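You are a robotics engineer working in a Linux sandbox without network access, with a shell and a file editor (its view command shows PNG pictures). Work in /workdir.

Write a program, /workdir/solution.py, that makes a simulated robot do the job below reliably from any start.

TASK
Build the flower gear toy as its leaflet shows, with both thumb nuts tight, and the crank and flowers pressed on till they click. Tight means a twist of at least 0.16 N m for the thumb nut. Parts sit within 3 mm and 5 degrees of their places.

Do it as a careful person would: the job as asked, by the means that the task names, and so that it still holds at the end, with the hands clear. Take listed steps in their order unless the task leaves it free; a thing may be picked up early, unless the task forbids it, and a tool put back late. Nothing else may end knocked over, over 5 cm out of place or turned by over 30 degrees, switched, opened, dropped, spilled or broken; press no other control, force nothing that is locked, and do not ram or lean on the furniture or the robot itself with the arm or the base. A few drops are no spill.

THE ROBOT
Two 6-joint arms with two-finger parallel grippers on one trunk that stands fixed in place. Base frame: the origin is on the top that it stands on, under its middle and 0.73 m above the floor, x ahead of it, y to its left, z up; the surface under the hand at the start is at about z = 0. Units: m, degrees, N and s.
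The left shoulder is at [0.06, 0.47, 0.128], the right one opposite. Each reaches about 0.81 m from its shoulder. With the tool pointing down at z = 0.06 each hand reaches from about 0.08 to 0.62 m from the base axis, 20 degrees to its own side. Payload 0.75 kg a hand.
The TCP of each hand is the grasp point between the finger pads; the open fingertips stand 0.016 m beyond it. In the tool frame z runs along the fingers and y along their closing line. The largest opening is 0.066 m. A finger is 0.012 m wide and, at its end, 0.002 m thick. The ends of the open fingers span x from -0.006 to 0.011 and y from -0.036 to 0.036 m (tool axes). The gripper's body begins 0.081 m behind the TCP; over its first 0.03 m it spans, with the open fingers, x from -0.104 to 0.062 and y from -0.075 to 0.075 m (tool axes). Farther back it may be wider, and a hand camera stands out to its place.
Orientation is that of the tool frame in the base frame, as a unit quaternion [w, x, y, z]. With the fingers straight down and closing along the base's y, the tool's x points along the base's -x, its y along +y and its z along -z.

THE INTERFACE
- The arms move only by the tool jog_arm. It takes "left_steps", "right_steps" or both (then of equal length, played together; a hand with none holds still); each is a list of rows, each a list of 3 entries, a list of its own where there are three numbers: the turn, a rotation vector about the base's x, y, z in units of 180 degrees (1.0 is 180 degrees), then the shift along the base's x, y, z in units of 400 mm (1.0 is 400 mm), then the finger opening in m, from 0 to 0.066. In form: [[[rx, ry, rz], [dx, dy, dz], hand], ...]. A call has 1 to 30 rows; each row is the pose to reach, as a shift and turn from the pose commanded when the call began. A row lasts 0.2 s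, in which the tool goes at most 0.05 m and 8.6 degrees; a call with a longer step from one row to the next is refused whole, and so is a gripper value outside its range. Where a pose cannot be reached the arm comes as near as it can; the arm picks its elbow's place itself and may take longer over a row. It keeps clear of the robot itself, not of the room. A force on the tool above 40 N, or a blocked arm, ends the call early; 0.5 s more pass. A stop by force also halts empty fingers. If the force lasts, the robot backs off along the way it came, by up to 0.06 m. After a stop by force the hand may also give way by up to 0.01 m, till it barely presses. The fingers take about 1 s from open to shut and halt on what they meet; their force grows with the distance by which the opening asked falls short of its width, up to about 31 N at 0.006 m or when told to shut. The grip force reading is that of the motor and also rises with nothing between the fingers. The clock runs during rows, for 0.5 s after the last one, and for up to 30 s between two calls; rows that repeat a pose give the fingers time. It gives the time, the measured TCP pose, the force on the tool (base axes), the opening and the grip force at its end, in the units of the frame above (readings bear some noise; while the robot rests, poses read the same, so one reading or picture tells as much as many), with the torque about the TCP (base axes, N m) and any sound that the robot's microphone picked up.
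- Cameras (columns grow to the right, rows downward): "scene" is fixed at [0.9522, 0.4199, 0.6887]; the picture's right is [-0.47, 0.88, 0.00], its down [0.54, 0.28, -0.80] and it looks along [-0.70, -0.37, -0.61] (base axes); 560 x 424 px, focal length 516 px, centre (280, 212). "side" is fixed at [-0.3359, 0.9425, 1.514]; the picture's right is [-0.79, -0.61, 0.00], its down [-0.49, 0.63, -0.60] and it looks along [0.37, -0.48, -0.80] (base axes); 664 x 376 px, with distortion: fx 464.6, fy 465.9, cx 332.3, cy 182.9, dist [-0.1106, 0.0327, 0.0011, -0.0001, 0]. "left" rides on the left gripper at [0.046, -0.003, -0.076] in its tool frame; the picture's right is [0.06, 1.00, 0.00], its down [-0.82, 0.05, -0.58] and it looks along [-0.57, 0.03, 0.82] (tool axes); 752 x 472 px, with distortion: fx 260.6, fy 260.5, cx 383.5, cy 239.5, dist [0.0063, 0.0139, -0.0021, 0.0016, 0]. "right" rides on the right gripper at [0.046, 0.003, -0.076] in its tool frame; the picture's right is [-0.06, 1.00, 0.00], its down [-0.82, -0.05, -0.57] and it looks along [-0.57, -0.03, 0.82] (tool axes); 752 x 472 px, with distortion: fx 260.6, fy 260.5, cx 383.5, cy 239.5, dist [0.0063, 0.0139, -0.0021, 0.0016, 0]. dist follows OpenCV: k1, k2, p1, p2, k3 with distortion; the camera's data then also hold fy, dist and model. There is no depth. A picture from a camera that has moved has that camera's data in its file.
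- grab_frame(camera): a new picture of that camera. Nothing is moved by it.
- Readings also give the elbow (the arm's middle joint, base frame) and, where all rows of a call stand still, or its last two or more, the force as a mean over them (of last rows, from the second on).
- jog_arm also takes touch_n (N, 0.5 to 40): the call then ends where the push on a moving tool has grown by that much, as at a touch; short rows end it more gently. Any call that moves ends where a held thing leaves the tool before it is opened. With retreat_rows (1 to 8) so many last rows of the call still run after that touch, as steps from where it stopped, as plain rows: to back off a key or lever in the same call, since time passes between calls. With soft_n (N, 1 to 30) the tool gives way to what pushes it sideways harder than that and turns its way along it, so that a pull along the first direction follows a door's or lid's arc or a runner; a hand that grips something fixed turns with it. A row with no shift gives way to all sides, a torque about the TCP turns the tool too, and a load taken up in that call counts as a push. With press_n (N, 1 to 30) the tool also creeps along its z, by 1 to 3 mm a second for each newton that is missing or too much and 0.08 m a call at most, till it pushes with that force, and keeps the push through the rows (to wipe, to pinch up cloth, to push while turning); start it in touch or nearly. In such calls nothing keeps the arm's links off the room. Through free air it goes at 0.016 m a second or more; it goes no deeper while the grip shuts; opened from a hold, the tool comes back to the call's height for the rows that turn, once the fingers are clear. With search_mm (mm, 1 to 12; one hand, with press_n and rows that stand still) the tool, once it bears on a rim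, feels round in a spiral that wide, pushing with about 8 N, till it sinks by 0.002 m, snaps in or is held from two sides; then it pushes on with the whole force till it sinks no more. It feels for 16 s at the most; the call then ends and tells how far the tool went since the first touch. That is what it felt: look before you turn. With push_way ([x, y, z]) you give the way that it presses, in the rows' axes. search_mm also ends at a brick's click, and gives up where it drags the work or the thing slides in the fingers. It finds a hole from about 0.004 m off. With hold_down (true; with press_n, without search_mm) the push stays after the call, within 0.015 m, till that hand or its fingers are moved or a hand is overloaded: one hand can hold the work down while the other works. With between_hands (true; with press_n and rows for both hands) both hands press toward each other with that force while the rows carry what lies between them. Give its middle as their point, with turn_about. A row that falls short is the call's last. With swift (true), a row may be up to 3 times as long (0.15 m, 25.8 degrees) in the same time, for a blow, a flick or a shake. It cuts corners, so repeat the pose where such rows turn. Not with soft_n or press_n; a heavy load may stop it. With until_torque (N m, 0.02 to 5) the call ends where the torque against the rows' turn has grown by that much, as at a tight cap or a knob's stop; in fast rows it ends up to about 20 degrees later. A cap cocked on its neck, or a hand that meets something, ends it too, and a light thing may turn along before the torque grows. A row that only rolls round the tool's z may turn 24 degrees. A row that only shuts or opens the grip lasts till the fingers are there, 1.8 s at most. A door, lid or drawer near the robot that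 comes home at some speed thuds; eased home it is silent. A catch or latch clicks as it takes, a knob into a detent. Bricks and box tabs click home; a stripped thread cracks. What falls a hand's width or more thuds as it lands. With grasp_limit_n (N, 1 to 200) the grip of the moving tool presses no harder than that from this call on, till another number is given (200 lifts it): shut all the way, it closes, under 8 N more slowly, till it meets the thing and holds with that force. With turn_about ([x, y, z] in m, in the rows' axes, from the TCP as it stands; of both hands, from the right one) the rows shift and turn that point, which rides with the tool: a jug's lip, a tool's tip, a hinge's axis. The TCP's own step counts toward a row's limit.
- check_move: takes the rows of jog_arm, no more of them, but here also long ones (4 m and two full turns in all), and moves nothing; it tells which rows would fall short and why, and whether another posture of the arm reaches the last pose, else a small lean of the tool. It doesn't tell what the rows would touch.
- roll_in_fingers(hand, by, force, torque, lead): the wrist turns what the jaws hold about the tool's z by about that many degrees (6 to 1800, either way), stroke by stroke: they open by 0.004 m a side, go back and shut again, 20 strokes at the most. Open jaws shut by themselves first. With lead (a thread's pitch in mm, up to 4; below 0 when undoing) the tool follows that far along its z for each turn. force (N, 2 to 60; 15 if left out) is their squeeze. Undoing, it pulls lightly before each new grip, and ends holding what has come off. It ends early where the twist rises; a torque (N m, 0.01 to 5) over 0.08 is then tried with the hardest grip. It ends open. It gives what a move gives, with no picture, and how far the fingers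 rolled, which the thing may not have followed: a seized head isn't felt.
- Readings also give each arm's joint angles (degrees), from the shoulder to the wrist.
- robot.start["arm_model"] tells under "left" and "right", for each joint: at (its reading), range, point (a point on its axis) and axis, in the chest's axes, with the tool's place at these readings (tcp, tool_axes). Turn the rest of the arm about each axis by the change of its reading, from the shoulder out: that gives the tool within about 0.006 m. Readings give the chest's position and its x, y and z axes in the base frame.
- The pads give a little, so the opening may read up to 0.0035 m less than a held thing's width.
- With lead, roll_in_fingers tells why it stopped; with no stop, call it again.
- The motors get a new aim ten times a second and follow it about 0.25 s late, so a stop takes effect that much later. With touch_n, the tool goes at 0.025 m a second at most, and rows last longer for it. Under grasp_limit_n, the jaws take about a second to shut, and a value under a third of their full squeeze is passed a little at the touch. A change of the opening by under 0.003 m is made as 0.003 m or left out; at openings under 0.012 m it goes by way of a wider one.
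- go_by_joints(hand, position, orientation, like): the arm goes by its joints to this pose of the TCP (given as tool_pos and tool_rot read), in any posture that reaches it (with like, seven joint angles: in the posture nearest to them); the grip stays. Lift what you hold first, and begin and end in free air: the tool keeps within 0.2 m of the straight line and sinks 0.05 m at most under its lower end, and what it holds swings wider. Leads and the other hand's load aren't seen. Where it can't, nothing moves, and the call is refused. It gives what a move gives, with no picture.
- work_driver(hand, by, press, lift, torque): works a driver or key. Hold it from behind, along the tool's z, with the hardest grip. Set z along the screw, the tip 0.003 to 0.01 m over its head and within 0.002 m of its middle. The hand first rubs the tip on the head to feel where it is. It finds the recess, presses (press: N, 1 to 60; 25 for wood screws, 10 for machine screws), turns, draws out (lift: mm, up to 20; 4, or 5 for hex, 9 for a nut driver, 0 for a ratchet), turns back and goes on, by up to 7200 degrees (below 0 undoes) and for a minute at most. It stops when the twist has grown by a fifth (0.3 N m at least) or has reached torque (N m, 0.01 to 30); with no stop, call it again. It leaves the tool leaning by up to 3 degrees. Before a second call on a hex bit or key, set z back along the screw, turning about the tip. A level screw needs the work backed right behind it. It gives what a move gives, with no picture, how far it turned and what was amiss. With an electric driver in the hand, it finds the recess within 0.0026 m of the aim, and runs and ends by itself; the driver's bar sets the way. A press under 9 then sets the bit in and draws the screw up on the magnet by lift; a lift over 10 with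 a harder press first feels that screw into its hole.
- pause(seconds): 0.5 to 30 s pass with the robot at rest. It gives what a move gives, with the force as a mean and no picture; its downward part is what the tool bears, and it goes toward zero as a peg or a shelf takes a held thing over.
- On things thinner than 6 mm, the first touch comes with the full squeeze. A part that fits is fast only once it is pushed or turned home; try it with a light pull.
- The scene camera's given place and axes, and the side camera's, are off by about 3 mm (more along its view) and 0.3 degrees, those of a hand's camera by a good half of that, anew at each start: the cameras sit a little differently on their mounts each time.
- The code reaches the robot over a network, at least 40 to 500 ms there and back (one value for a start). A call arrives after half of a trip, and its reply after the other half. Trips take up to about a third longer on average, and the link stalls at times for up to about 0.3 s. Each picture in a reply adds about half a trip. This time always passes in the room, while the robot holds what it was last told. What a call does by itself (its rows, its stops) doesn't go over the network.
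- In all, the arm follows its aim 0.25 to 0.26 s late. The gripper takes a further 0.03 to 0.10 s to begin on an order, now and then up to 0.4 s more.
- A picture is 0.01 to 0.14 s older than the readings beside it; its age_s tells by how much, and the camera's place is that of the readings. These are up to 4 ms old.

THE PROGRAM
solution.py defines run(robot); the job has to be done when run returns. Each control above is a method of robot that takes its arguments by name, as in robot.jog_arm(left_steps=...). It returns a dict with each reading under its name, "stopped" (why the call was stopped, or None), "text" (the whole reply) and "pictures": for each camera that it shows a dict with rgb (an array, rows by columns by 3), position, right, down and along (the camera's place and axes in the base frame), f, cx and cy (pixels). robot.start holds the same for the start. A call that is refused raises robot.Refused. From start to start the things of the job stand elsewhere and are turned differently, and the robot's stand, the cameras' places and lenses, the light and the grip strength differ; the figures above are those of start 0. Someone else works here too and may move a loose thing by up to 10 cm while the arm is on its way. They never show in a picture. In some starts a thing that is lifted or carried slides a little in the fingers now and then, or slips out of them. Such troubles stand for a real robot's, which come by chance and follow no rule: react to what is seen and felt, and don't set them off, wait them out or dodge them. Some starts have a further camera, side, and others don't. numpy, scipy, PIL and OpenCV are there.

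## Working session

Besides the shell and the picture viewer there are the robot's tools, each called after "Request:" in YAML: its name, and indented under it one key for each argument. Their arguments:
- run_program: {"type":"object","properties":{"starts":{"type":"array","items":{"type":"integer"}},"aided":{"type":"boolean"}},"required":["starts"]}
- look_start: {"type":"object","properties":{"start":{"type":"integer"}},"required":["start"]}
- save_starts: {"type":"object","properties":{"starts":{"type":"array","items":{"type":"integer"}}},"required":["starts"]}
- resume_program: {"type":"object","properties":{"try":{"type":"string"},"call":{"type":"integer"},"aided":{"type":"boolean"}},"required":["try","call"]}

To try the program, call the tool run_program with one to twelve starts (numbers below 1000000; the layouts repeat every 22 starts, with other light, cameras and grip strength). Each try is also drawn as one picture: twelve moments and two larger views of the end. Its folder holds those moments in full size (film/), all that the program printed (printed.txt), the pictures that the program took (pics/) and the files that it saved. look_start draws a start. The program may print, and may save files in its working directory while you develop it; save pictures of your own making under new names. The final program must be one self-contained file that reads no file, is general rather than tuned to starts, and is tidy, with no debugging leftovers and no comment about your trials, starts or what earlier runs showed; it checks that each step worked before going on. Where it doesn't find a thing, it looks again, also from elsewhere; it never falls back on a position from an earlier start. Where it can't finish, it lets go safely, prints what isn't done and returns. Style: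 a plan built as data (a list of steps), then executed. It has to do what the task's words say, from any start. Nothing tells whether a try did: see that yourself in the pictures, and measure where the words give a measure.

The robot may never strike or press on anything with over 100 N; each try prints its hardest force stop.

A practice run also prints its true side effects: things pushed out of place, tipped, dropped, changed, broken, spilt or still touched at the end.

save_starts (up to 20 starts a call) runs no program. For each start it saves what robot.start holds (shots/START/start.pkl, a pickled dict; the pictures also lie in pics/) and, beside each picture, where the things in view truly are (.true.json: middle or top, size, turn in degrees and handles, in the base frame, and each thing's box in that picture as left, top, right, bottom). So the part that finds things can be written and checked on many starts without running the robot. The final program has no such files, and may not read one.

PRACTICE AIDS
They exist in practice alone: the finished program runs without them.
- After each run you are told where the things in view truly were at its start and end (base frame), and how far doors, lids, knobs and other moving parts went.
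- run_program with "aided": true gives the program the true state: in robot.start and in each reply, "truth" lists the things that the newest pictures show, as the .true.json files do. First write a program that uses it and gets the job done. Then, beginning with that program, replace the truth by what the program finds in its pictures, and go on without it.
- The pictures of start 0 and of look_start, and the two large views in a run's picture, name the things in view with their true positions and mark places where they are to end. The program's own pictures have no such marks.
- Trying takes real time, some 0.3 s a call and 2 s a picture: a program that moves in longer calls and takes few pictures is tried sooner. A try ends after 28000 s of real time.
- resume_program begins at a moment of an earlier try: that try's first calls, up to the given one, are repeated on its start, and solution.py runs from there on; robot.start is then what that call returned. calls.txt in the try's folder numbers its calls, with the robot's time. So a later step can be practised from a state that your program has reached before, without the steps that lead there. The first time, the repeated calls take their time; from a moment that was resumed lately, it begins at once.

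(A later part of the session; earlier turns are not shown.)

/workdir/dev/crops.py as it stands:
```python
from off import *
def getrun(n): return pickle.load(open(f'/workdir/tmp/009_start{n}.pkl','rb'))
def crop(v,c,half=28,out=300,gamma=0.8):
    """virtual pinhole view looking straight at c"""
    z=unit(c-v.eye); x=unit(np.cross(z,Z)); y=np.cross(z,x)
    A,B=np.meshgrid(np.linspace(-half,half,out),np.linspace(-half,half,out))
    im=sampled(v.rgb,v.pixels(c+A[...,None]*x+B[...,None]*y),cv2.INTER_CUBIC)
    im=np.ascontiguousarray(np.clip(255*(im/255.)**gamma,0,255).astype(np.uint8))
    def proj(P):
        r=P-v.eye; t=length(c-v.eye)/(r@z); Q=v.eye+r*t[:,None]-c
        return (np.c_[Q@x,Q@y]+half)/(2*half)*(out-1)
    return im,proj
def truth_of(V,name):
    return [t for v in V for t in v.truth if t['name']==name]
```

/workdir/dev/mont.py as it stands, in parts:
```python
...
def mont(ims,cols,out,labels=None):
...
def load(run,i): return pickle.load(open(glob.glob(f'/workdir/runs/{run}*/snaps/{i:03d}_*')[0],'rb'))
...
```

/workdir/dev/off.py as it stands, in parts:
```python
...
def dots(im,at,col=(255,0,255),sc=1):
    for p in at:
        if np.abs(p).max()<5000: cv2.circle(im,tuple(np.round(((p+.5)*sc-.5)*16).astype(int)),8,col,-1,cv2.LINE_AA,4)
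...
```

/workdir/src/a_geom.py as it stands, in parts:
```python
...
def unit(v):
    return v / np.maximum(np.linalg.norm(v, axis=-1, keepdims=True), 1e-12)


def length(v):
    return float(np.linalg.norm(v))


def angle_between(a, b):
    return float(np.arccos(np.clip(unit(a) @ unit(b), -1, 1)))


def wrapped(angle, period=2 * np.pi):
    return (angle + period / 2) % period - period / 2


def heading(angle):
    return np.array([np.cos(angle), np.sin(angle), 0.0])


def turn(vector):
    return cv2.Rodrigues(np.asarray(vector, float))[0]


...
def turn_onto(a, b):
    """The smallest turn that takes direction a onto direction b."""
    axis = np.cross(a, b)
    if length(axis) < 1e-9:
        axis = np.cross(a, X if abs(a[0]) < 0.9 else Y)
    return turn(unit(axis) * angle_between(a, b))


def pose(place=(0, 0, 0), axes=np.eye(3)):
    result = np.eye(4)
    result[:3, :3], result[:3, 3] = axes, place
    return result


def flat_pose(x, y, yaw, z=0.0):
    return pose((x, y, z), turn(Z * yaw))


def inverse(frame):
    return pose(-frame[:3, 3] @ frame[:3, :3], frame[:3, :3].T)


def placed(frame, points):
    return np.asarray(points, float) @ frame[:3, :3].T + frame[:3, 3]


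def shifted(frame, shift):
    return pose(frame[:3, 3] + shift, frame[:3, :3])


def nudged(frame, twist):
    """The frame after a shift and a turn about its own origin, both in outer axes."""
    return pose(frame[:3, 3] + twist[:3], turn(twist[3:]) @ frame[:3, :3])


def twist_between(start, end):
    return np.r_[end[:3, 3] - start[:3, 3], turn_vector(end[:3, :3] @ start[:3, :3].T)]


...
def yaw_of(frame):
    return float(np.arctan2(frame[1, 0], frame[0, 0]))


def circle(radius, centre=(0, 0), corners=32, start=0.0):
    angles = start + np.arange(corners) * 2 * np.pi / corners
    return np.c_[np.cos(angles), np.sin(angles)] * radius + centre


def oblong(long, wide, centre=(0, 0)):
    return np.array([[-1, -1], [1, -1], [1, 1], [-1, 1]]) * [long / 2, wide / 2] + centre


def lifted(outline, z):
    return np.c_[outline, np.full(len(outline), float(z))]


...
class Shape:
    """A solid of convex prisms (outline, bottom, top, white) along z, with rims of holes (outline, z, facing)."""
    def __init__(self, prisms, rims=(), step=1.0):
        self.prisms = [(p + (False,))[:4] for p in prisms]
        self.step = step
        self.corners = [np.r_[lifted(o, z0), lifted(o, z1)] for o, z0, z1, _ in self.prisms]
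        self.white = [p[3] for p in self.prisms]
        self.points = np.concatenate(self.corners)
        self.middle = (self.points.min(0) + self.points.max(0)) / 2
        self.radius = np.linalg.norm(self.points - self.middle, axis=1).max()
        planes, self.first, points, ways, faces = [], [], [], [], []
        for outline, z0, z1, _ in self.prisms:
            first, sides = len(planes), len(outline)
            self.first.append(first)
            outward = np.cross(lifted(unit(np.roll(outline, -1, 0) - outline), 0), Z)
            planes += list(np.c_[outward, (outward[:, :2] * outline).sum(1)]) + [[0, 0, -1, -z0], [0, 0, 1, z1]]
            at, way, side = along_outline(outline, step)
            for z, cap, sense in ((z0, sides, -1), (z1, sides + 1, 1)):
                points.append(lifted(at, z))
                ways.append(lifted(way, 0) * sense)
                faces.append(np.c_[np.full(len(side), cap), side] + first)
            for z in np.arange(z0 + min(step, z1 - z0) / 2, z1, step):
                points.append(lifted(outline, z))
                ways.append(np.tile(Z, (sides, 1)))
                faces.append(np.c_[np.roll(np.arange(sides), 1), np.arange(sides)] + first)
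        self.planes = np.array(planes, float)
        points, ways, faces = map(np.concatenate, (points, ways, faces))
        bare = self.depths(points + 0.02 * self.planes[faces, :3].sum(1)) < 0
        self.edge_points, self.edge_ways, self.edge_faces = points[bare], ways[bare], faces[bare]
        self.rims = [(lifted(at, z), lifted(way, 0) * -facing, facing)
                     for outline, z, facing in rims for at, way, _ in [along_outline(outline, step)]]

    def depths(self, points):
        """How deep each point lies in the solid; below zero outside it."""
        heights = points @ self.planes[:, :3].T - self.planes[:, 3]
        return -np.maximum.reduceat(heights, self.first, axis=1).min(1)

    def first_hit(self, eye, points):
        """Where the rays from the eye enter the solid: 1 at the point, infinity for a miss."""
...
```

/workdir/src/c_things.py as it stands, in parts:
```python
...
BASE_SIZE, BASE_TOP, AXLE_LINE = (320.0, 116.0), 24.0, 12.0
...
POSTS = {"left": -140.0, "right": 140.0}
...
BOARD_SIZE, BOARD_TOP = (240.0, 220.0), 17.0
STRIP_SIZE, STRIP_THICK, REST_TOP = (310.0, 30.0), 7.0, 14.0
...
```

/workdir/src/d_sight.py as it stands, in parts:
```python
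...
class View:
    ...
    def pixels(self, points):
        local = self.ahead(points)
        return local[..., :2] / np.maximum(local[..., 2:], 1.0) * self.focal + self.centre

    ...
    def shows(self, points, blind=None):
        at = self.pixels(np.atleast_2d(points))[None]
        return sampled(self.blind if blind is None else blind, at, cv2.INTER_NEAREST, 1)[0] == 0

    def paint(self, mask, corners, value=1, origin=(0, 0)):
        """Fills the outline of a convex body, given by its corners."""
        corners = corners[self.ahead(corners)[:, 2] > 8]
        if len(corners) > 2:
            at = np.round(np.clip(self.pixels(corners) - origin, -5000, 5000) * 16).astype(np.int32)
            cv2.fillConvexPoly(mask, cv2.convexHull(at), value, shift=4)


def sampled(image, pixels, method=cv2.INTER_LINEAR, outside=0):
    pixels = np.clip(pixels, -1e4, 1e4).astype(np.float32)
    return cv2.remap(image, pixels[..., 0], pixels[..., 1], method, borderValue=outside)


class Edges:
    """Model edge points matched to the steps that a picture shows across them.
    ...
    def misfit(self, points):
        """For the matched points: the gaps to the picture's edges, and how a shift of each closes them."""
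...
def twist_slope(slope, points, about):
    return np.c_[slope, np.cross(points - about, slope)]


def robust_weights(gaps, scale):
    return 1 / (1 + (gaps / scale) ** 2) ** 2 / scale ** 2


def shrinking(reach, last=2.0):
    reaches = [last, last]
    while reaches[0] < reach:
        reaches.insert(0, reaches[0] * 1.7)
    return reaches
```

```bash
cd /workdir; cat >> src/c_things.py <<'E'
TEETH = {"green": 14, "red": 20, "yellow": 12, "blue": 18, "pink": 10}
D = dict(root=3.75, tip=2.5, w0=1.8, w1=1.8, w2=0.7, r1=0.0, disc=10.0, hub=7.0, hubtop=24.0, spigot=3.2, bore=3.2,
         stem=7.0, stemtop=10.0, petal=5.5, petalat=11.0, petaltop=20.0, eye=6.0, socket=3.2,
         neck=7.0, necktop=8.0, boss=9.5, bosstop=18.0, armw=7.0, arm0=12.0, arm1=18.0, armend=22.5, handle=5.0, handleat=17.5,
         nut=14.0, collar=7.5, collartop=3.0, thread=4.0)


def gear_shape(teeth, D=D):
    pitch = 1.5 * teeth
    half = np.array([[pitch - D["root"] - 0.5, D["w0"]], [pitch + D["r1"], D["w1"]], [pitch + D["tip"], D["w2"]]])
    tooth = np.r_[half * [1, -1], half[::-1]]
    prisms = [(circle(pitch - D["root"]), 0, D["disc"]), (circle(D["hub"]), D["disc"], D["hubtop"]), (circle(D["spigot"]), D["hubtop"], 34.0)]
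    prisms += [(tooth @ turn(Z * k * 2 * np.pi / teeth)[:2, :2].T, 0, D["disc"]) for k in range(teeth)]
    return Shape(prisms, [(circle(D["bore"]), 0, -1)])


def flower_shape(D=D):
    prisms = [(circle(D["stem"]), 0, D["stemtop"]), (circle(9.0, corners=6), D["stemtop"], D["petaltop"] - 0.01), (circle(D["eye"]), D["petaltop"], 22.0, True)]
    prisms += [(circle(D["petal"], centre, 20), D["stemtop"], D["petaltop"]) for centre in circle(D["petalat"], corners=6)]
    return Shape(prisms, [(circle(D["socket"]), 0, -1)])


def crank_shape(D=D):
    return Shape([(circle(D["neck"]), 0, D["necktop"]), (circle(D["boss"]), D["necktop"], D["bosstop"]),
                  (oblong(D["armend"], D["armw"], (D["armend"] / 2, 0)), D["arm0"], D["arm1"]),
                  (circle(D["handle"], (D["handleat"], 0)), D["arm1"], 36.0, True)], [(circle(D["socket"]), 0, -1)])


def nut_shape(D=D):
    return Shape([(circle(D["collar"]), 0, D["collartop"]), (circle(D["nut"], corners=12), D["collartop"], 13.0)],
                 [(circle(D["thread"]), 0, -1), (circle(D["thread"]), 13.0, 1)])


def block(long, wide, bottom, top, centre=(0, 0)):
    return oblong(long, wide, centre), bottom, top


SCENERY = {
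    "base": Shape([block(*BASE_SIZE, 0, BASE_TOP)] + [(circle(radius, (u, AXLE_LINE), 12), BASE_TOP, top) for u in POSTS.values()
                                                      for radius, top in ((9.0, 37.0), (4.0, 54.5))], step=20),
    "gear board": Shape([block(*BOARD_SIZE, 0, BOARD_TOP)], step=20),
    "flower board": Shape([block(*BOARD_SIZE, 0, BOARD_TOP)], step=20),
    "strip": Shape([block(*STRIP_SIZE, REST_TOP, REST_TOP + STRIP_THICK)], step=20),
}
E
cat > src/g_parts.py <<'E'
from f_arm import *
from scipy import ndimage

# Hue from and to, least saturation.
TINTS = {"red": (-5, 13, 0.42), "pink": (-40, -5, 0.09), "green": (90, 150, 0.18), "blue": (205, 232, 0.3),
         "yellow": (43, 68, 0.22), "brass": (37, 62, 0.58)}


def table_white(view, survey):
    """The colour of the bare table, scaled to a green of one; None if too little of it is in view."""
    grid = np.stack(np.meshgrid(np.arange(120, 440, 8.0), np.arange(-520, 520, 8.0), [0.0]), -1).reshape(-1, 3)
    hidden = view.blind.copy()
    for name in survey.known:
        view.paint(hidden, placed(survey.frame(name), SCENERY[name].corners[0] * [1.06, 1.25, 1]))
    grid = grid[view.shows(grid, hidden)]
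    if len(grid) < 100:
        return None
    colours = sampled(view.rgb, view.pixels(grid)[None])[0] + 1.0
    return np.median(colours / colours[:, 1:2], 0)


def tinted(view, tint, white):
    """The mask of the pixels that have this tint."""
    if tint not in view.masks:
        if "hsv" not in view.masks:
            view.masks["hsv"] = cv2.cvtColor(np.float32(view.smooth / white / 255), cv2.COLOR_RGB2HSV)
        hue, saturation, value = cv2.split(view.masks["hsv"])
        low, high, least = TINTS[tint]
        mask = ((hue - low) % 360 < high - low) & (saturation > least) & (value > 0.16) & (view.blind == 0)
        view.masks[tint] = cv2.morphologyEx(mask.astype(np.uint8), cv2.MORPH_OPEN, np.ones((2, 2)))
    return view.masks[tint]


def part_edges(view, shape, frame, reach, screens=()):
    """Matches the edges of a shape that no screen (shape, frame) hides. Gives the match and the shape's points."""
    points, ways, outer = shape.edges(placed(inverse(frame), view.eye))
    world = placed(frame, points)
    for other, place in screens:
        if len(world):
            into = inverse(place)
            clear = other.first_hit(placed(into, view.eye), placed(into, world)) > 0.99
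            points, ways, outer, world = points[clear], ways[clear], outer[clear], world[clear]
    edges = Edges(view, view.smooth, world, ways @ frame[:3, :3].T, reach, least=5.0)
    edges.outer = outer
    return edges, points


def refine(shape, frame, views, reach, screens=(), spread=(10.0, 0.5)):
    """Fits a shape's edges in the pictures, from a pose near the right one."""
    prior, start = np.diag(np.repeat(1 / np.square(spread), 3)), frame
    for reach in shrinking(reach):
        matches = [part_edges(view, shape, frame, reach, screens) for view in views]
        for _ in range(3):
            information, pull = prior.copy(), prior @ twist_between(frame, start)
            for edges, points in matches:
                gaps, slope, at = edges.misfit(placed(frame, points))
                rows = twist_slope(slope, at, frame[:3, 3])
                weights = np.minimum(edges.strength / 25, 1) * np.where(edges.outer, 1, 0.5)
                weighted = rows.T * robust_weights(gaps, reach / 2.5) * weights[edges.found]
                information += weighted @ rows
                pull += weighted @ gaps
            frame = nudged(frame, np.linalg.solve(information, pull))
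    return frame
E
sed -i 's/        self.pose = reported_pose(picture)/        self.pose, self.masks = reported_pose(picture), {}/' src/d_sight.py
cat > dev/fitdims.py <<'E'
from crops import *
from g_parts import *
def prep(n):
    V,S=getrun(n)
    for v in V: v.smooth=cv2.GaussianBlur(v.rgb.astype(np.float32),(0,0),0.6); v.masks={}
    T={}
    for v in V:
        for t in v.truth: T[(t['name'],tuple(np.round(t['centre'],2)))]=t
    return V,S,list(T.values())
def near_views(V,c,k=5):
    ok=[v for v in V if v.shows(c+np.array([[0,0,0],[12,0,0],[-12,0,0],[0,12,0],[0,-12,0]])).all()]
    ok.sort(key=lambda v:length(v.eye-c)); return ok[:k]
def shape_for(name,D=D):
    if 'hub' in name: return gear_shape(TEETH[name.split()[0]],D)
    if 'crank' in name: return crank_shape(D)
    if 'nut' in name: return nut_shape(D)
    return flower_shape(D)
def score(shape,F,views,screens=()):
    a=b=0
    for v in views:
        e,p=part_edges(v,shape,F,2,screens); w=np.where(e.outer,1,.5)
        a+=(w*e.found*np.exp(-.5*(e.offsets/.6)**2)*np.minimum(e.strength/15,1)).sum(); b+=(w*e.open).sum()
    return a/max(b,1)
def overlay(v,shape,F,half=26,out=390,screens=()):
    im,proj=crop(v,placed(F,shape.middle),half,out)
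    e,p=part_edges(v,shape,F,2,screens); at=proj(placed(F,p)); ok=e.found&(np.abs(e.offsets)<.7)
    dots(im,at[ok],(0,255,255)); dots(im,at[e.open&~ok],(255,0,255)); return im
def truth_frames(t,shape):
    """candidate frames with the given yaw of x and tilt"""
    c=np.array(t['centre'])*1000; yaw,tilt=t['yaw']*DEG,t['tilt']*DEG; out=[]
    for az in (np.arange(0,360,20)*DEG if 2<t['tilt']<178 else [0]):
        z=np.array([np.sin(tilt)*np.cos(az),np.sin(tilt)*np.sin(az),np.cos(tilt)])
        x=np.cross(z,heading(yaw+np.pi/2))
        x=unit(x)*np.sign(x@heading(yaw)+1e-9)
        R=np.c_[x,np.cross(z,x),z]; out.append(pose(c-R@shape.middle,R))
    return out
if __name__=='__main__':
    inst=[]
    for n in (12,16,18):
        V,S,T=prep(n); screens=[(SCENERY[k],S.frame(k)) for k in S.known]
        for t in T:
            nm=t['name']
            if not any(w in nm for w in('hub','crank','nut',' flower')): continue
            sh=shape_for(nm); c=np.array(t['centre'])*1000; vs=near_views(V,c)
            if len(vs)<3 or length(vs[2].eye-c)>215: continue
            C=truth_frames(t,sh)
            if t['tilt']>80 and t['tilt']<100: C=[F@pose(sh.middle)@pose(axes=turn(Z*a*DEG))@pose(-sh.middle) for F in C for a in((0,) if 'crank' in nm else (0,20,40))]
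            C.sort(key=lambda F:-score(sh,F,vs[:2],screens))
            C=[refine(sh,F,vs[:3],5,screens) for F in C[:8]]; F=max(C,key=lambda F:score(sh,F,vs,screens)); F=refine(sh,F,vs,3,screens)
            print(n,nm,t['tilt'],round(score(sh,F,vs,screens),2),placed(F,sh.middle)-c,round(angle_between(F[:3,2],Z)/DEG,1),round(wrapped(yaw_of(F)-t['yaw']*DEG)/DEG,1))
            inst.append((n,nm,F,[v.i for v in vs]))
    pickle.dump(inst,open('/workdir/tmp/inst.pkl','wb'))
E
cd dev; time python3 fitdims.py
```

```text
12 green hub gear 0 0.16 [ 1.31  0.43 -0.62] 2.9 -0.6
12 red hub gear 0 0.13 [ 0.05 -0.17  0.02] 2.1 -1.0
12 yellow hub gear 0 0.17 [-0.14  0.01 -0.53] 0.2 0.5
12 blue hub gear 0 0.18 [ 2.62  0.06 -4.11] 0.6 0.7
12 pink hub gear 121 0.65 [3.85 0.94 0.21] 122.2 -0.3
12 green crank 90 0.21 [ 0.87  0.79 -3.23] 87.9 169.2
12 red flower 64 0.25 [ 2.87 -0.6  -0.5 ] 64.8 4.5
12 yellow flower 0 0.12 [ 1.59  0.35 -1.37] 3.1 -0.3
12 blue flower 0 0.19 [ 5.98 -0.69 -7.17] 6.6 -0.1
12 pink flower 90 0.39 [-0.17  0.28  0.75] 88.8 173.6
12 thumb nut 0 0.25 [ 3.02  0.25 -0.38] 12.3 7.8
16 green hub gear 0 0.56 [ 2.07 -1.07  0.31] 0.7 0.1
16 red hub gear 0 0.45 [ 2.03 -1.42  0.5 ] 1.3 -0.2
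16 yellow hub gear 0 0.23 [-0.74 -0.53 -0.66] 4.4 0.6
16 blue hub gear 0 0.66 [ 1.92 -1.86  0.42] 0.7 0.2
16 pink hub gear 0 0.57 [ 2.02 -1.57  0.66] 1.5 -0.1
16 green crank 90 0.21 [ 1.86  0.88 -3.83] 95.0 130.9
16 red flower 0 0.48 [ 0.48 -1.81 -0.87] 2.5 -0.1
16 yellow flower 0 0.39 [ 0.6  -2.05 -0.74] 2.4 -0.2
16 blue flower 180 0.52 [ 0.1  -2.    1.05] 176.8 -0.4
16 pink flower 180 0.53 [ 0.56 -1.78  1.27] 176.5 -0.3
16 thumb nut 0 0.75 [ 0.5  -1.11  0.33] 1.6 -0.3
16 thumb nut 0 0.73 [ 0.52 -1.64  0.05] 1.3 0.4
18 green hub gear 0 0.17 [-1.17  0.87  0.73] 3.4 -0.9
18 red hub gear 0 0.18 [-1.02  0.98  0.29] 2.6 -0.6
18 yellow hub gear 0 0.22 [ 1.06 -0.22 -1.43] 2.1 0.8
18 blue hub gear 0 0.14 [ 0.21  0.52 -0.14] 2.7 0.4
18 pink hub gear 0 0.15 [-0.61  0.24  2.  ] 1.1 -0.5
18 green crank 90 0.17 [ 0.85 -0.1   0.04] 89.2 67.4
18 red flower 90 0.24 [ 1.32 -0.28 -2.65] 82.3 -60.8
18 thumb nut 90 0.37 [ 0.98 -1.42  2.18] 83.9 -10.2
real	0m7.982s
user	0m10.523s
sys	0m0.730s
```

```bash
cd /workdir; cat >> src/g_parts.py <<'E'


def agreement(shape, frame, views, screens=()):
    """The share of a shape's edges that the pictures show in their places."""
    matched = total = 0.0
    for view in views:
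        edges, _ = part_edges(view, shape, frame, 2, screens)
        weights = np.where(edges.outer, 1, 0.5)
        matched += (weights * edges.found * np.exp(-0.5 * (edges.offsets / 0.6) ** 2) * np.minimum(edges.strength / 15, 1)).sum()
        total += (weights * edges.open).sum()
    return matched / (total + 10)


def coloured_spots(views, tint, white, xs, ys, count=4):
    """Places where the pictures agree on a patch of this tint, the best first."""
    grid = np.stack(np.meshgrid(np.arange(*xs, 4.0), np.arange(*ys, 4.0), [10.0, 20.0, 30.0], indexing="ij"), -1)
    hits, seen = np.zeros((2,) + grid.shape[:3])
    for view in views:
        at = view.pixels(grid.reshape(len(grid), -1, 3))
        weight = (200 / np.linalg.norm(grid - view.eye, axis=-1)) ** 2
        hits += weight * sampled(tinted(view, tint, white[view.hand]), at, cv2.INTER_NEAREST).reshape(weight.shape)
        seen += weight * (sampled(view.blind, at, cv2.INTER_NEAREST, 1) == 0).reshape(weight.shape)
    votes = ndimage.uniform_filter(hits / (seen + 0.15), (5, 5, 1))
    spots = []
    while len(spots) < count and votes.max() > 0.2:
        spots.append(grid[np.unravel_index(np.argmax(votes), votes.shape)])
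        votes[np.linalg.norm((grid - spots[-1])[..., :2], axis=-1) < 26] = 0
    return spots


def tangent_planes(view, mask, spot, radius):
    """Outward normals of planes through the eye that touch the coloured patch at a spot."""
    sight = turn_onto(Z, unit(spot - view.eye))
    near = np.zeros_like(mask)
    view.paint(near, spot + lifted(circle(radius + 10), 0) @ sight.T)
    count, labels = cv2.connectedComponents(mask & near)
    core = np.zeros_like(mask)
    view.paint(core, spot + lifted(circle(0.6 * radius), 0) @ sight.T)
    sizes = np.bincount(labels[core > 0], minlength=count + 1)[1:]
    if sizes.max() < 15:
        return np.zeros((0, 3))
    patch = np.isin(labels, 1 + np.flatnonzero(sizes > 0.15 * sizes.max()))
    hull = cv2.convexHull(np.argwhere(patch)[:, ::-1].astype(np.int32))[:, 0]
    rays = view.rays(hull) @ sight
    ways = circle(1.0, corners=12)
    reach = rays[:, :2] / rays[:, 2:] @ ways.T
    cut = cv2.dilate(view.blind | (1 - near), np.ones((5, 5)))[hull[:, 1], hull[:, 0]]
    return (unit(np.c_[ways, -reach.max(0)]) @ sight.T)[cut[reach.argmax(0)] == 0]


def attitudes(count, spins):
    """Turns that point z evenly all round, each with these spins about z."""
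    heights = np.linspace(1, -1, count)
    azimuths = np.arange(count) * np.pi * (3 - np.sqrt(5))
    return Rotation.from_euler("ZYZ", [(azimuth, np.arccos(height), spin - azimuth)
                                       for azimuth, height in zip(azimuths, heights) for spin in spins]).as_matrix()


def likely_poses(shape, folds, views, masks, spot, count=5):
    """Poses of a shape that fit the outlines of the coloured patch at a spot."""
    planes = [tangent_planes(view, mask, spot, shape.radius) for view, mask in zip(views, masks)]
    normals = np.concatenate(planes)
    if len(normals) < 8:
        return []
    gaps = np.concatenate([plane @ (view.eye - spot) for plane, view in zip(planes, views)])
    points = np.concatenate([corners for corners, white in zip(shape.corners, shape.white) if not white]) - shape.middle
    points = points[ConvexHull(points).vertices]
    turns = attitudes(240, np.arange(0, 2 * np.pi / folds - 1e-6, 20 * DEG))
    left = gaps - np.concatenate([(normals @ some @ points.T).max(2) for some in np.array_split(turns, 12)])
    weights = np.ones_like(left)
    for _ in range(5):
        weighted = normals.T * weights[:, None]
        shifts = np.linalg.solve(weighted @ normals + 0.01 * np.eye(3), weighted @ left[..., None])[..., 0]
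        misses = left - shifts @ normals.T
        weights = 1 / (1 + (misses / np.where(misses < 0, 1.0, 2.0)) ** 2)
    costs = (np.log1p(misses ** 2) * np.where(misses < 0, 0.6, 1)).sum(1)
    poses = []
    while len(poses) < count:
        best = np.argmin(costs)
        poses.append(pose(spot + shifts[best] - turns[best] @ shape.middle, turns[best]))
        alike = turns[:, :, 2] @ turns[best, :, 2] > np.cos(24 * DEG)
        costs[alike & ((turns[:, :, 0] @ turns[best, :, 0] > 0.7) | (folds > 1))] = np.inf
    return poses


def best_spin(shape, folds, frame, views, screens):
    spins = np.arange(6 if folds > 1 else 1) * 2 * np.pi / folds / 6
    return max((frame @ flat_pose(0, 0, spin) for spin in spins), key=lambda spun: agreement(shape, spun, views, screens))


def recognise(shape, folds, views, masks, spot, screens):
    """The best pose of a shape at a spot, and how well it agrees with the pictures."""
    best = (0.0, None)
    for frame in likely_poses(shape, folds, views, masks, spot):
        frame = refine(shape, best_spin(shape, folds, frame, views[:2], screens), views[:3], 4, screens)
        frame = refine(shape, best_spin(shape, folds, frame, views[:2], screens), views, 3, screens)
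        best = max(best, (agreement(shape, frame, views, screens), frame), key=lambda entry: entry[0])
    return best
E
sed -i 's/^from scipy import ndimage/from scipy import ndimage\nfrom scipy.spatial import ConvexHull/' src/g_parts.py
cat > dev/find1.py <<'E'
from fitdims import *
def folds_of(nm): return TEETH[nm.split()[0]] if 'hub' in nm else 1 if 'crank' in nm else 12 if 'nut' in nm else 6
def whites(V,S): return {h:np.median([w for v in V if v.hand==h for w in [table_white(v,S)] if w is not None],0) for h in SIDE}
if __name__=='__main__':
    inst=[]
    for n in (12,16,18,23):
        V,S,T=prep(n); screens=[(SCENERY[k],S.frame(k)) for k in S.known]; W=whites(V,S); print(W)
        for t in T:
            nm=t['name']
            if not any(w in nm for w in('hub','crank','nut',' flower')): continue
            sh=shape_for(nm); c=np.array(t['centre'])*1000; vs=near_views(V,c); tint='brass' if 'nut' in nm else nm.split()[0]
            if len(vs)<3: continue
            t0=time.time()
            sp=coloured_spots(vs,tint,W,(c[0]-40,c[0]+40),(c[1]-40,c[1]+40),1)
            if not sp: print(n,nm,'no spot'); continue
            sc,F=recognise(sh,folds_of(nm),vs,[tinted(v,tint,W[v.hand]) for v in vs],sp[0],screens)
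            if F is None: print(n,nm,'none'); continue
            print(n,'%-16s'%nm,'%3d'%t['tilt'],'%.2f'%sc,placed(F,sh.middle)-c,round(angle_between(F[:3,2],Z)/DEG,1),round(wrapped(yaw_of(F)-t['yaw']*DEG,2*np.pi/folds_of(nm))/DEG,1),'d%d'%length(vs[2].eye-c),'%.1fs'%(time.time()-t0))
            inst.append((n,nm,F,[v.i for v in vs],sc,length(vs[2].eye-c)))
    pickle.dump(inst,open('/workdir/tmp/inst.pkl','wb'))
E
cd dev; time python3 find1.py
```

```text
{'left': array([1.03, 1.  , 0.9 ]), 'right': array([0.98, 1.  , 0.93])}
12 green hub gear     0 0.55 [  5.13   0.97 -23.56] 179.1 -0.2 d173 1.0s
12 red hub gear       0 0.48 [  4.1    0.78 -23.55] 179.0 -0.0 d172 1.3s
12 yellow hub gear    0 0.54 [  3.81   0.62 -23.21] 179.3 0.7 d170 1.0s
12 blue hub gear      0 0.58 [  4.25   0.29 -23.71] 179.2 0.7 d169 1.3s
12 pink hub gear    121 0.65 [3.87 0.94 0.21] 122.1 0.9 d170 0.8s
12 green crank       90 0.43 [6.75 0.1  2.7 ] 90.1 -1.5 d166 0.4s
12 red flower        64 0.49 [ 5.55 -0.97  0.08] 65.5 28.8 d170 0.6s
12 yellow flower      0 0.47 [ 5.8   0.16 -1.06] 1.5 -0.0 d168 0.6s
12 blue flower        0 0.48 [ 6.29  0.39 -0.98] 3.0 0.8 d157 0.7s
12 pink flower       90 0.32 [7.76 0.95 0.72] 114.0 -23.7 d167 0.6s
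12 thumb nut          0 0.32 [6.31 0.5  3.62] 25.8 7.1 d192 0.4s
{'left': array([0.99, 1.  , 0.94]), 'right': array([1.  , 1.  , 0.94])}
16 green hub gear     0 0.56 [  2.17  -1.37 -23.62] 179.1 0.2 d162 1.1s
16 red hub gear       0 0.45 [  2.4   -1.35 -23.28] 179.0 0.3 d152 1.5s
16 yellow hub gear    0 0.58 [  2.48  -1.7  -23.01] 179.5 0.2 d161 1.1s
16 blue hub gear      0 0.66 [ 1.92 -1.86  0.42] 0.7 0.2 d199 1.4s
16 pink hub gear      0 0.57 [ 2.3  -1.81  0.81] 1.0 0.5 d148 0.8s
16 green crank       90 0.39 [ 1.3  -1.24  0.88] 92.7 -1.2 d156 0.4s
16 red flower         0 0.47 [ 0.51 -1.78 -0.88] 2.7 -0.2 d164 0.7s
16 yellow flower      0 0.38 [ 0.62 -2.03 -0.76] 2.6 -0.2 d166 0.6s
16 blue flower      180 0.52 [ 0.14 -2.    1.01] 176.8 -0.4 d168 0.7s
16 pink flower      180 0.54 [ 0.5  -1.83  1.38] 176.6 -0.5 d202 0.7s
16 thumb nut          0 0.34 [ 1.13 -3.79 -1.66] 55.1 7.2 d171 0.4s
16 thumb nut          0 0.72 [ 0.52 -1.64  0.05] 1.3 0.3 d155 0.4s
{'left': array([0.97, 1.  , 0.94]), 'right': array([0.99, 1.  , 0.91])}
18 green hub gear     0 0.57 [3.23 2.32 0.28] 0.7 -0.1 d164 1.2s
18 red hub gear       0 0.59 [  3.15   2.72 -23.27] 179.3 -0.2 d165 1.5s
18 yellow hub gear    0 0.54 [3.02 2.45 0.54] 1.6 0.4 d166 1.1s
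18 blue hub gear      0 0.49 [  3.31   2.48 -23.29] 179.2 0.1 d148 1.5s
18 pink hub gear      0 0.48 [3.02 2.75 0.68] 1.4 0.2 d146 0.8s
18 green crank       90 0.53 [3.66 3.08 0.7 ] 90.9 1.0 d166 0.4s
18 red flower        90 0.33 [5.54 2.62 0.84] 82.5 -8.8 d168 0.7s
18 yellow flower      0 0.52 [ 3.3   3.02 -1.38] 3.5 0.3 d257 0.7s
18 blue flower        0 0.58 [ 3.99  2.75 -1.51] 2.5 -0.3 d251 0.8s
18 pink flower       90 0.54 [3.83 1.14 0.14] 90.7 -0.6 d266 0.7s
18 thumb nut         90 0.73 [3.61 2.13 0.06] 90.8 -1.7 d306 0.3s
18 thumb nut         90 0.31 [  8.17   0.93 -14.79] 83.9 8.7 d180 0.4s
{'left': array([0.96, 1.  , 0.98]), 'right': array([0.97, 1.  , 0.98])}
23 green hub gear     0 0.52 [ 1.85 -1.36  0.21] 0.2 -0.1 d168 1.2s
23 red hub gear       0 0.49 [  2.22  -1.48 -23.33] 179.0 -0.3 d166 1.7s
23 yellow hub gear    0 0.53 [ 2.28 -0.87  0.47] 1.5 -1.0 d167 1.1s
23 blue hub gear      0 0.48 [ 1.89 -1.23  0.48] 0.7 -0.1 d150 1.6s
23 pink hub gear    121 0.65 [ 2.53 -1.29  0.05] 122.2 -1.5 d166 0.9s
23 green crank       90 0.49 [ 0.49 -1.96  0.88] 90.4 -0.1 d165 0.4s
23 red flower         0 0.38 [ 0.44 -1.8  -1.07] 3.2 0.6 d166 0.7s
23 yellow flower      0 0.43 [ 0.49 -1.72 -0.63] 2.1 0.4 d169 0.8s
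23 blue flower        0 0.43 [ 0.91 -2.24 -0.57] 1.3 -0.3 d153 0.8s
23 pink flower        0 0.18 [3.56 0.74 6.12] 142.5 -9.9 d165 0.8s
23 thumb nut          0 0.76 [ 1.62 -0.99 -0.2 ] 1.5 1.5 d173 0.4s
real	0m41.178s
user	0m55.786s
sys	0m0.802s
```

```bash
cd /workdir/dev; cat > ov.py <<'E'
from find1 import *
inst=pickle.load(open('/workdir/tmp/inst.pkl','rb'))
want=[(12,'pink hub gear'),(18,'green hub gear'),(18,'green crank'),(12,'red flower'),(16,'blue flower')]
ims=[]; cache={}
for n,nm,F,idx,sc,d in inst:
    if (n,nm) in want:
        if n not in cache: cache[n]=prep(n)
        V,S,T=cache[n]
        ims+=[overlay(V[i],shape_for(nm),F,24,390) for i in idx[:4]]
mont(ims,4,'/workdir/tmp/a.png')
E
python3 ov.py
```

```text
(no output)
```

View /workdir/tmp/a.png

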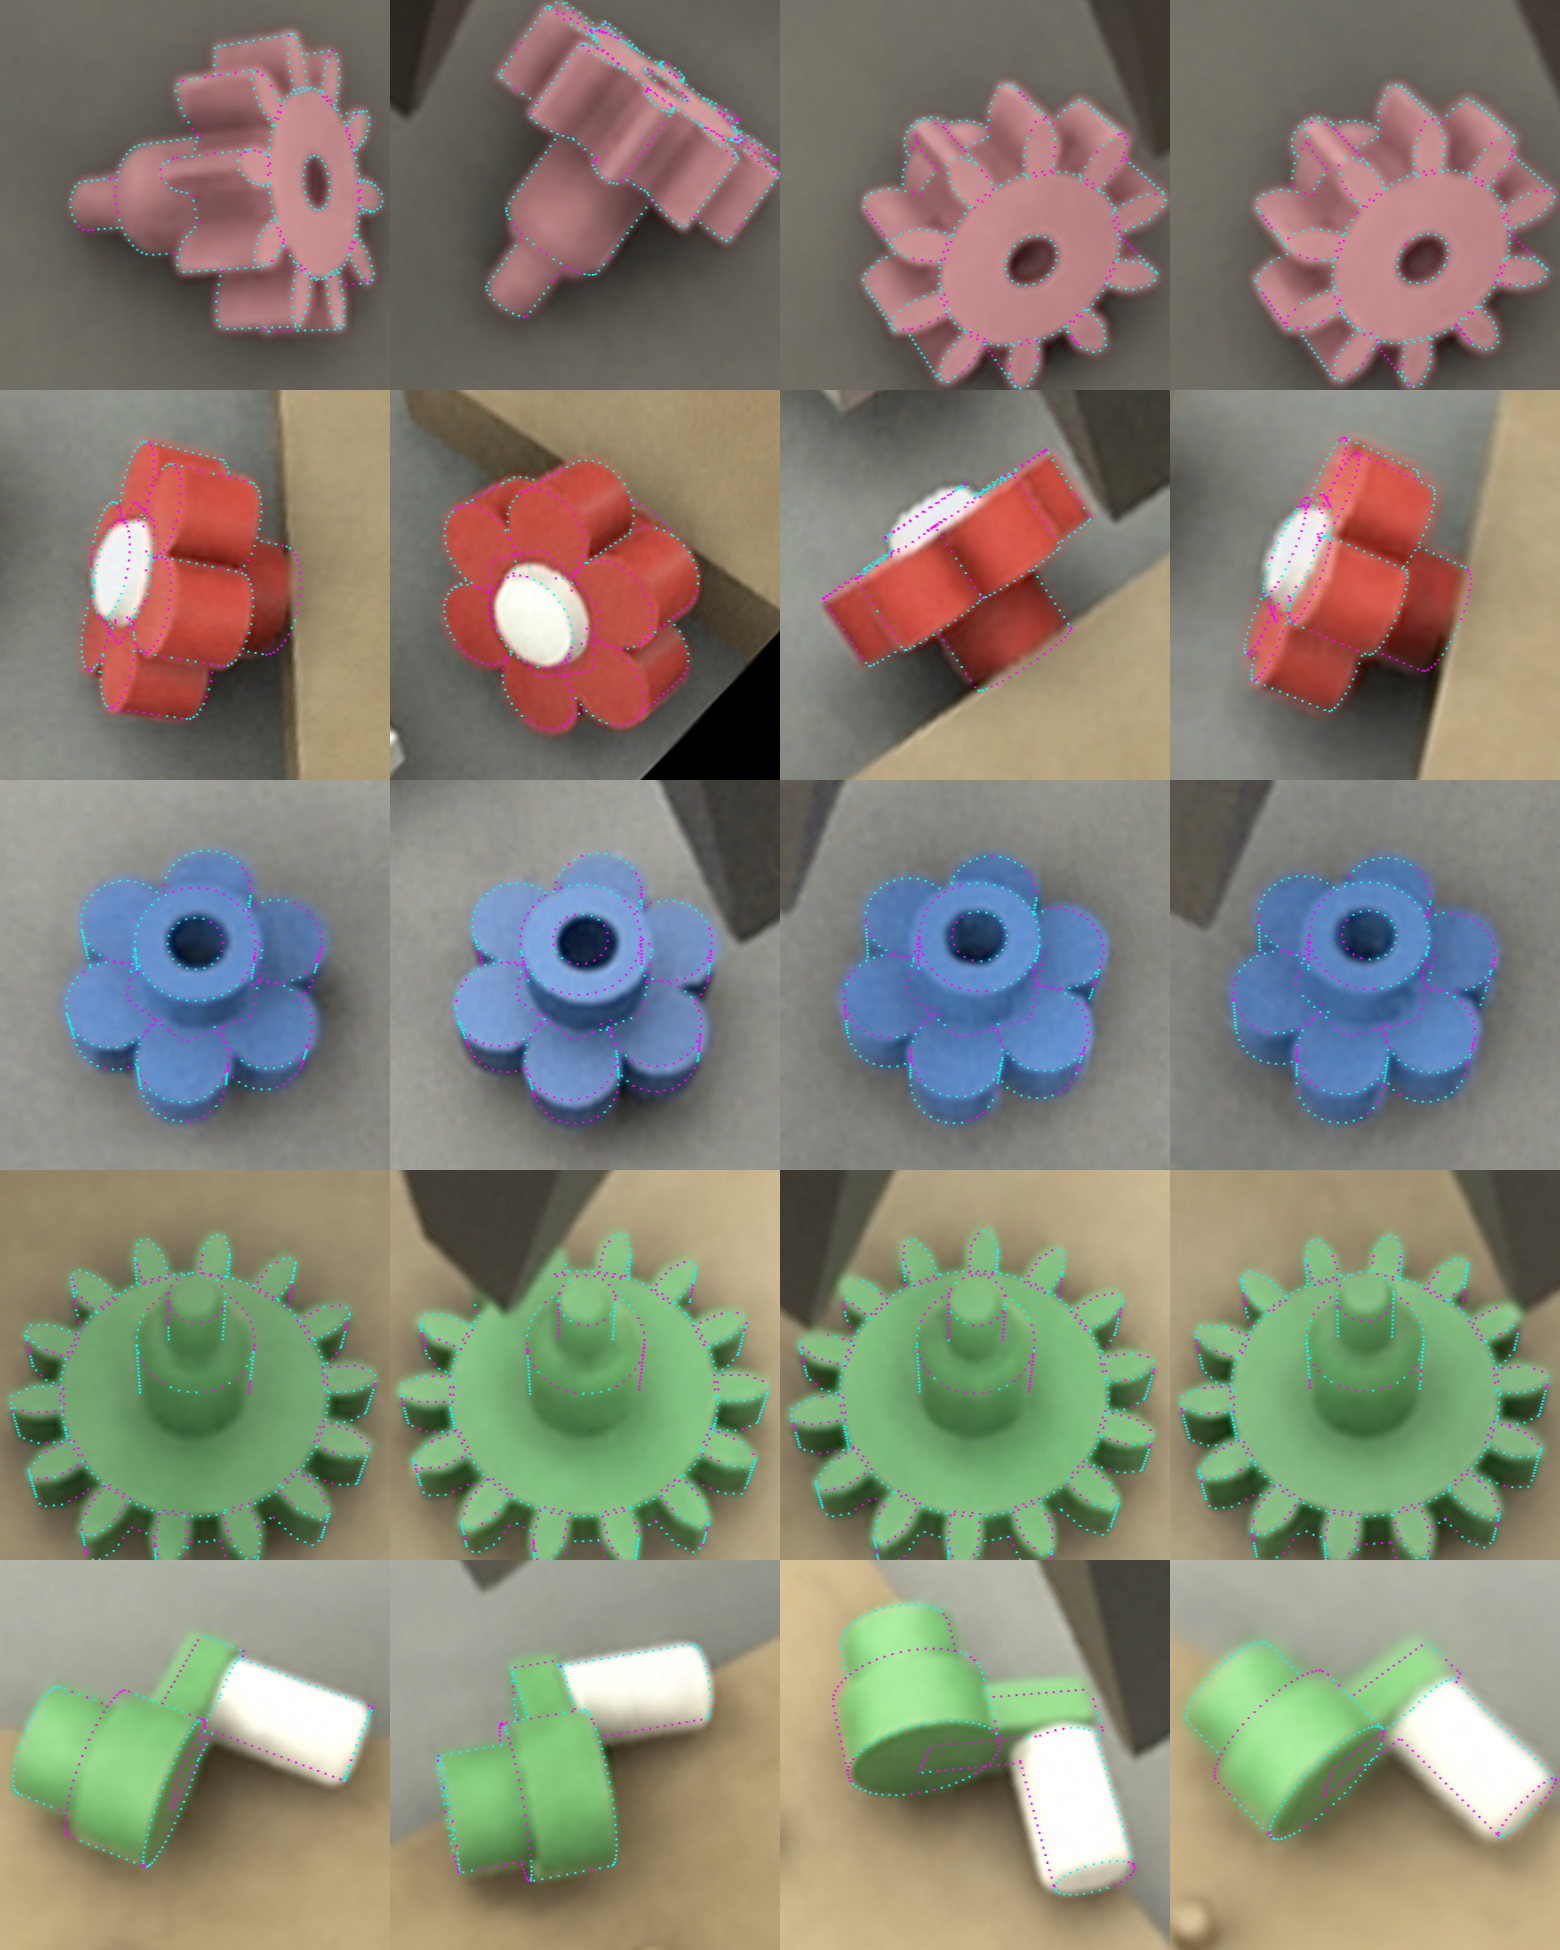

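```bash
cd /workdir; python3 - <<'E'
s=open('src/a_geom.py').read()
s=s.replace("""        bare = self.depths(points + 0.02 * self.planes[faces, :3].sum(1)) < 0
""","""        beside = self.planes[faces[:, 1], :3] + self.planes[faces[:, 0], :3] * np.where(ways[:, 2:] == 0, -1, 1)
        bare = self.depths(points + 0.02 * beside) < 0
""")
open('src/a_geom.py','w').write(s)
E
cat > dev/fit2.py <<'E'
from find1 import *
import copy
inst=pickle.load(open('/workdir/tmp/inst.pkl','rb'))
kind=sys.argv[1]
keys={'hub':'root tip w0 w1 w2 r1 disc hub hubtop spigot bore','flower':'stem stemtop petal petalat petaltop eye socket','crank':'neck necktop boss bosstop armw arm0 arm1 armend handle handleat','nut':'nut collar collartop thread'}[kind].split()
good={'hub':[(12,'pink hub gear'),(23,'pink hub gear'),(16,'pink hub gear'),(18,'green hub gear'),(18,'yellow hub gear'),(23,'blue hub gear')],
'flower':[(12,'red flower'),(12,'blue flower'),(16,'blue flower'),(16,'pink flower'),(16,'red flower'),(18,'pink flower'),(12,'yellow flower')],
'crank':[(n,'green crank') for n in (12,16,18,23)],'nut':[(16,'thumb nut'),(18,'thumb nut'),(23,'thumb nut')]}[kind]
I=[]
for n in (12,16,18,23):
    V,S,T=prep(n); screens=[(SCENERY[k],S.frame(k)) for k in S.known]
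    for m,nm,F,idx,sc,d in inst:
        if m==n and (n,nm) in good and (kind!='nut' or sc>.6): I.append([nm,F,[V[i] for i in idx[:4]],screens])
    del V
def slide(sh,F,v,screens):
    for _ in range(2):
        e,p=part_edges(v,sh,F,2,screens); g,sl,at=e.misfit(placed(F,p)); B=turn_onto(Z,unit(F[:3,3]-v.eye))[:,:2]
        rows=sl@B; w=rows.T*robust_weights(g,.8); v.pose=shifted(v.pose,-B@np.linalg.solve(w@rows+np.eye(2)*4,w@g))
def total(D,fit=False):
    t=0; sh={}
    for it in I:
        s=sh.setdefault(it[0] if kind=='hub' else '',None) or shape_for(it[0],D); sh[it[0] if kind=='hub' else '']=s
        F=refine(s,it[1],it[2],2,it[3])
        if fit:
            it[1]=F
            for v in it[2]: slide(s,F,v,it[3])
        t+=agreement(s,F,it[2],it[3])
    return t/len(I)
D=dict(D)
for step in (1,.6,.4,.25,.15,.1):
    total(D,True); best=total(D,True); best=total(D)
    for k in keys:
        for sg in (1,-1):
            moved=False
            while True:
                E=dict(D); E[k]=round(E[k]+sg*step,2); t=total(E)
                if t>best+2e-4: best,D,moved=t,E,True
                else: break
            if moved: break
    print(step,round(best,3),{k:D[k] for k in keys},flush=True)
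E
cd dev; export OMP_NUM_THREADS=1 OPENBLAS_NUM_THREADS=1; (python3 fit2.py hub > ../tmp/f_hub.txt; python3 fit2.py nut > ../tmp/f_nut.txt) & (python3 fit2.py flower > ../tmp/f_flower.txt; python3 fit2.py crank > ../tmp/f_crank.txt); wait; tail -n 7 ../tmp/f_*.txt
```

```text
==> ../tmp/f_crank.txt <==
1 0.588 {'neck': 8.0, 'necktop': 9.0, 'boss': 9.5, 'bosstop': 18.0, 'armw': 10.0, 'arm0': 11.0, 'arm1': 18.0, 'armend': 21.5, 'handle': 5.0, 'handleat': 16.5}
0.6 0.717 {'neck': 7.4, 'necktop': 9.0, 'boss': 9.5, 'bosstop': 18.0, 'armw': 8.8, 'arm0': 11.0, 'arm1': 18.0, 'armend': 21.5, 'handle': 5.6, 'handleat': 16.5}
0.4 0.739 {'neck': 7.4, 'necktop': 9.0, 'boss': 9.5, 'bosstop': 18.0, 'armw': 8.8, 'arm0': 11.0, 'arm1': 18.0, 'armend': 21.1, 'handle': 5.6, 'handleat': 16.5}
0.25 0.744 {'neck': 7.4, 'necktop': 9.0, 'boss': 9.5, 'bosstop': 18.0, 'armw': 9.05, 'arm0': 11.0, 'arm1': 18.0, 'armend': 21.1, 'handle': 5.6, 'handleat': 16.5}
0.15 0.753 {'neck': 7.55, 'necktop': 9.0, 'boss': 9.5, 'bosstop': 18.0, 'armw': 9.5, 'arm0': 11.15, 'arm1': 18.0, 'armend': 21.1, 'handle': 5.6, 'handleat': 16.35}
0.1 0.756 {'neck': 7.55, 'necktop': 9.0, 'boss': 9.5, 'bosstop': 18.0, 'armw': 9.7, 'arm0': 11.15, 'arm1': 18.0, 'armend': 21.1, 'handle': 5.6, 'handleat': 16.35}

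==> ../tmp/f_flower.txt <==
1 0.541 {'stem': 7.0, 'stemtop': 10.0, 'petal': 5.5, 'petalat': 11.0, 'petaltop': 20.0, 'eye': 6.0, 'socket': 3.2}
0.6 0.646 {'stem': 7.0, 'stemtop': 10.0, 'petal': 6.1, 'petalat': 10.4, 'petaltop': 19.4, 'eye': 6.0, 'socket': 3.2}
0.4 0.734 {'stem': 7.4, 'stemtop': 10.0, 'petal': 6.1, 'petalat': 10.8, 'petaltop': 19.0, 'eye': 6.4, 'socket': 3.6}
0.25 0.761 {'stem': 7.4, 'stemtop': 9.75, 'petal': 6.1, 'petalat': 10.8, 'petaltop': 18.75, 'eye': 6.4, 'socket': 3.35}
0.15 0.769 {'stem': 7.4, 'stemtop': 9.6, 'petal': 6.1, 'petalat': 10.8, 'petaltop': 18.6, 'eye': 6.4, 'socket': 3.5}
0.1 0.775 {'stem': 7.4, 'stemtop': 9.5, 'petal': 6.1, 'petalat': 10.8, 'petaltop': 18.5, 'eye': 6.4, 'socket': 3.5}

==> ../tmp/f_hub.txt <==
1 0.716 {'root': 3.75, 'tip': 2.5, 'w0': 2.8, 'w1': 1.8, 'w2': 0.7, 'r1': 1.0, 'disc': 10.0, 'hub': 7.0, 'hubtop': 23.0, 'spigot': 2.2, 'bore': 3.2}
0.6 0.724 {'root': 3.75, 'tip': 2.5, 'w0': 2.8, 'w1': 1.8, 'w2': 0.7, 'r1': 1.0, 'disc': 10.0, 'hub': 7.0, 'hubtop': 23.0, 'spigot': 2.8, 'bore': 3.2}
0.4 0.738 {'root': 3.75, 'tip': 2.5, 'w0': 2.4, 'w1': 1.8, 'w2': 0.7, 'r1': 1.0, 'disc': 10.0, 'hub': 7.0, 'hubtop': 23.4, 'spigot': 2.4, 'bore': 2.8}
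0.25 0.745 {'root': 3.75, 'tip': 2.5, 'w0': 2.4, 'w1': 1.8, 'w2': 0.95, 'r1': 0.75, 'disc': 10.0, 'hub': 7.0, 'hubtop': 23.15, 'spigot': 2.4, 'bore': 3.05}
0.15 0.75 {'root': 3.75, 'tip': 2.5, 'w0': 2.55, 'w1': 1.8, 'w2': 0.95, 'r1': 0.75, 'disc': 10.0, 'hub': 7.0, 'hubtop': 23.15, 'spigot': 2.55, 'bore': 3.05}
0.1 0.755 {'root': 3.75, 'tip': 2.5, 'w0': 2.55, 'w1': 1.9, 'w2': 0.95, 'r1': 0.55, 'disc': 10.0, 'hub': 7.0, 'hubtop': 23.15, 'spigot': 2.55, 'bore': 3.05}

==> ../tmp/f_nut.txt <==
1 0.744 {'nut': 14.0, 'collar': 6.5, 'collartop': 3.0, 'thread': 4.0}
0.6 0.752 {'nut': 14.0, 'collar': 7.1, 'collartop': 3.0, 'thread': 4.0}
0.4 0.755 {'nut': 14.0, 'collar': 6.7, 'collartop': 3.0, 'thread': 4.0}
0.25 0.757 {'nut': 14.0, 'collar': 6.7, 'collartop': 3.0, 'thread': 4.0}
0.15 0.755 {'nut': 14.0, 'collar': 6.7, 'collartop': 3.0, 'thread': 4.0}
0.1 0.758 {'nut': 14.0, 'collar': 6.8, 'collartop': 3.1, 'thread': 4.0}
```

```bash
cd /workdir; python3 - <<'E'
import re
s=open('src/c_things.py').read()
a=s.index('D = dict('); b=s.index('def gear_shape')
s=s[:a]+'''D = dict(root=3.75, tip=2.5, w0=2.0, w1=1.9, w2=0.9, r1=0.3, disc=10.0, hub=7.0, hubtop=23.2, spigot=3.0, bore=3.2,
         stem=7.4, stemtop=9.5, petal=6.0, petalat=10.7, petaltop=18.7, eye=6.3, socket=3.4,
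         neck=7.5, necktop=9.0, boss=9.5, bosstop=18.0, armw=9.6, arm0=11.0, arm1=18.0, armend=21.1, handle=5.5, handleat=16.4,
         nut=14.0, collar=7.0, collartop=3.0, thread=4.0)


'''+s[b:]
open('src/c_things.py','w').write(s)
E
cd dev; cat > ov.py <<'E'
from find1 import *
inst=pickle.load(open('/workdir/tmp/inst.pkl','rb'))
want=eval(sys.argv[1]); half=float(sys.argv[2])
ims=[]; cache={}
for n,nm,F,idx,sc,d in inst:
    for w in want:
      if (n,nm)==w[:2] and sc>.38:
        if n not in cache: cache[n]=prep(n)
        V,S,T=cache[n]; sh=shape_for(nm); F=refine(sh,F,[V[i] for i in idx[:4]],3)
        for k in w[2:]:
            v=V[idx[k]]; G=refine(sh,F,[v],2,spread=(.3,.003))
            ims+=[crop(v,placed(G,sh.middle),half,390)[0],overlay(v,sh,G,half,390)]
mont(ims,4,'/workdir/tmp/a.png')
E
python3 ov.py "[(12,'pink hub gear',1,4),(16,'pink hub gear',1,2),(12,'red flower',0,2),(18,'green crank',0,1)]" 21
```

```text
(no output)
```

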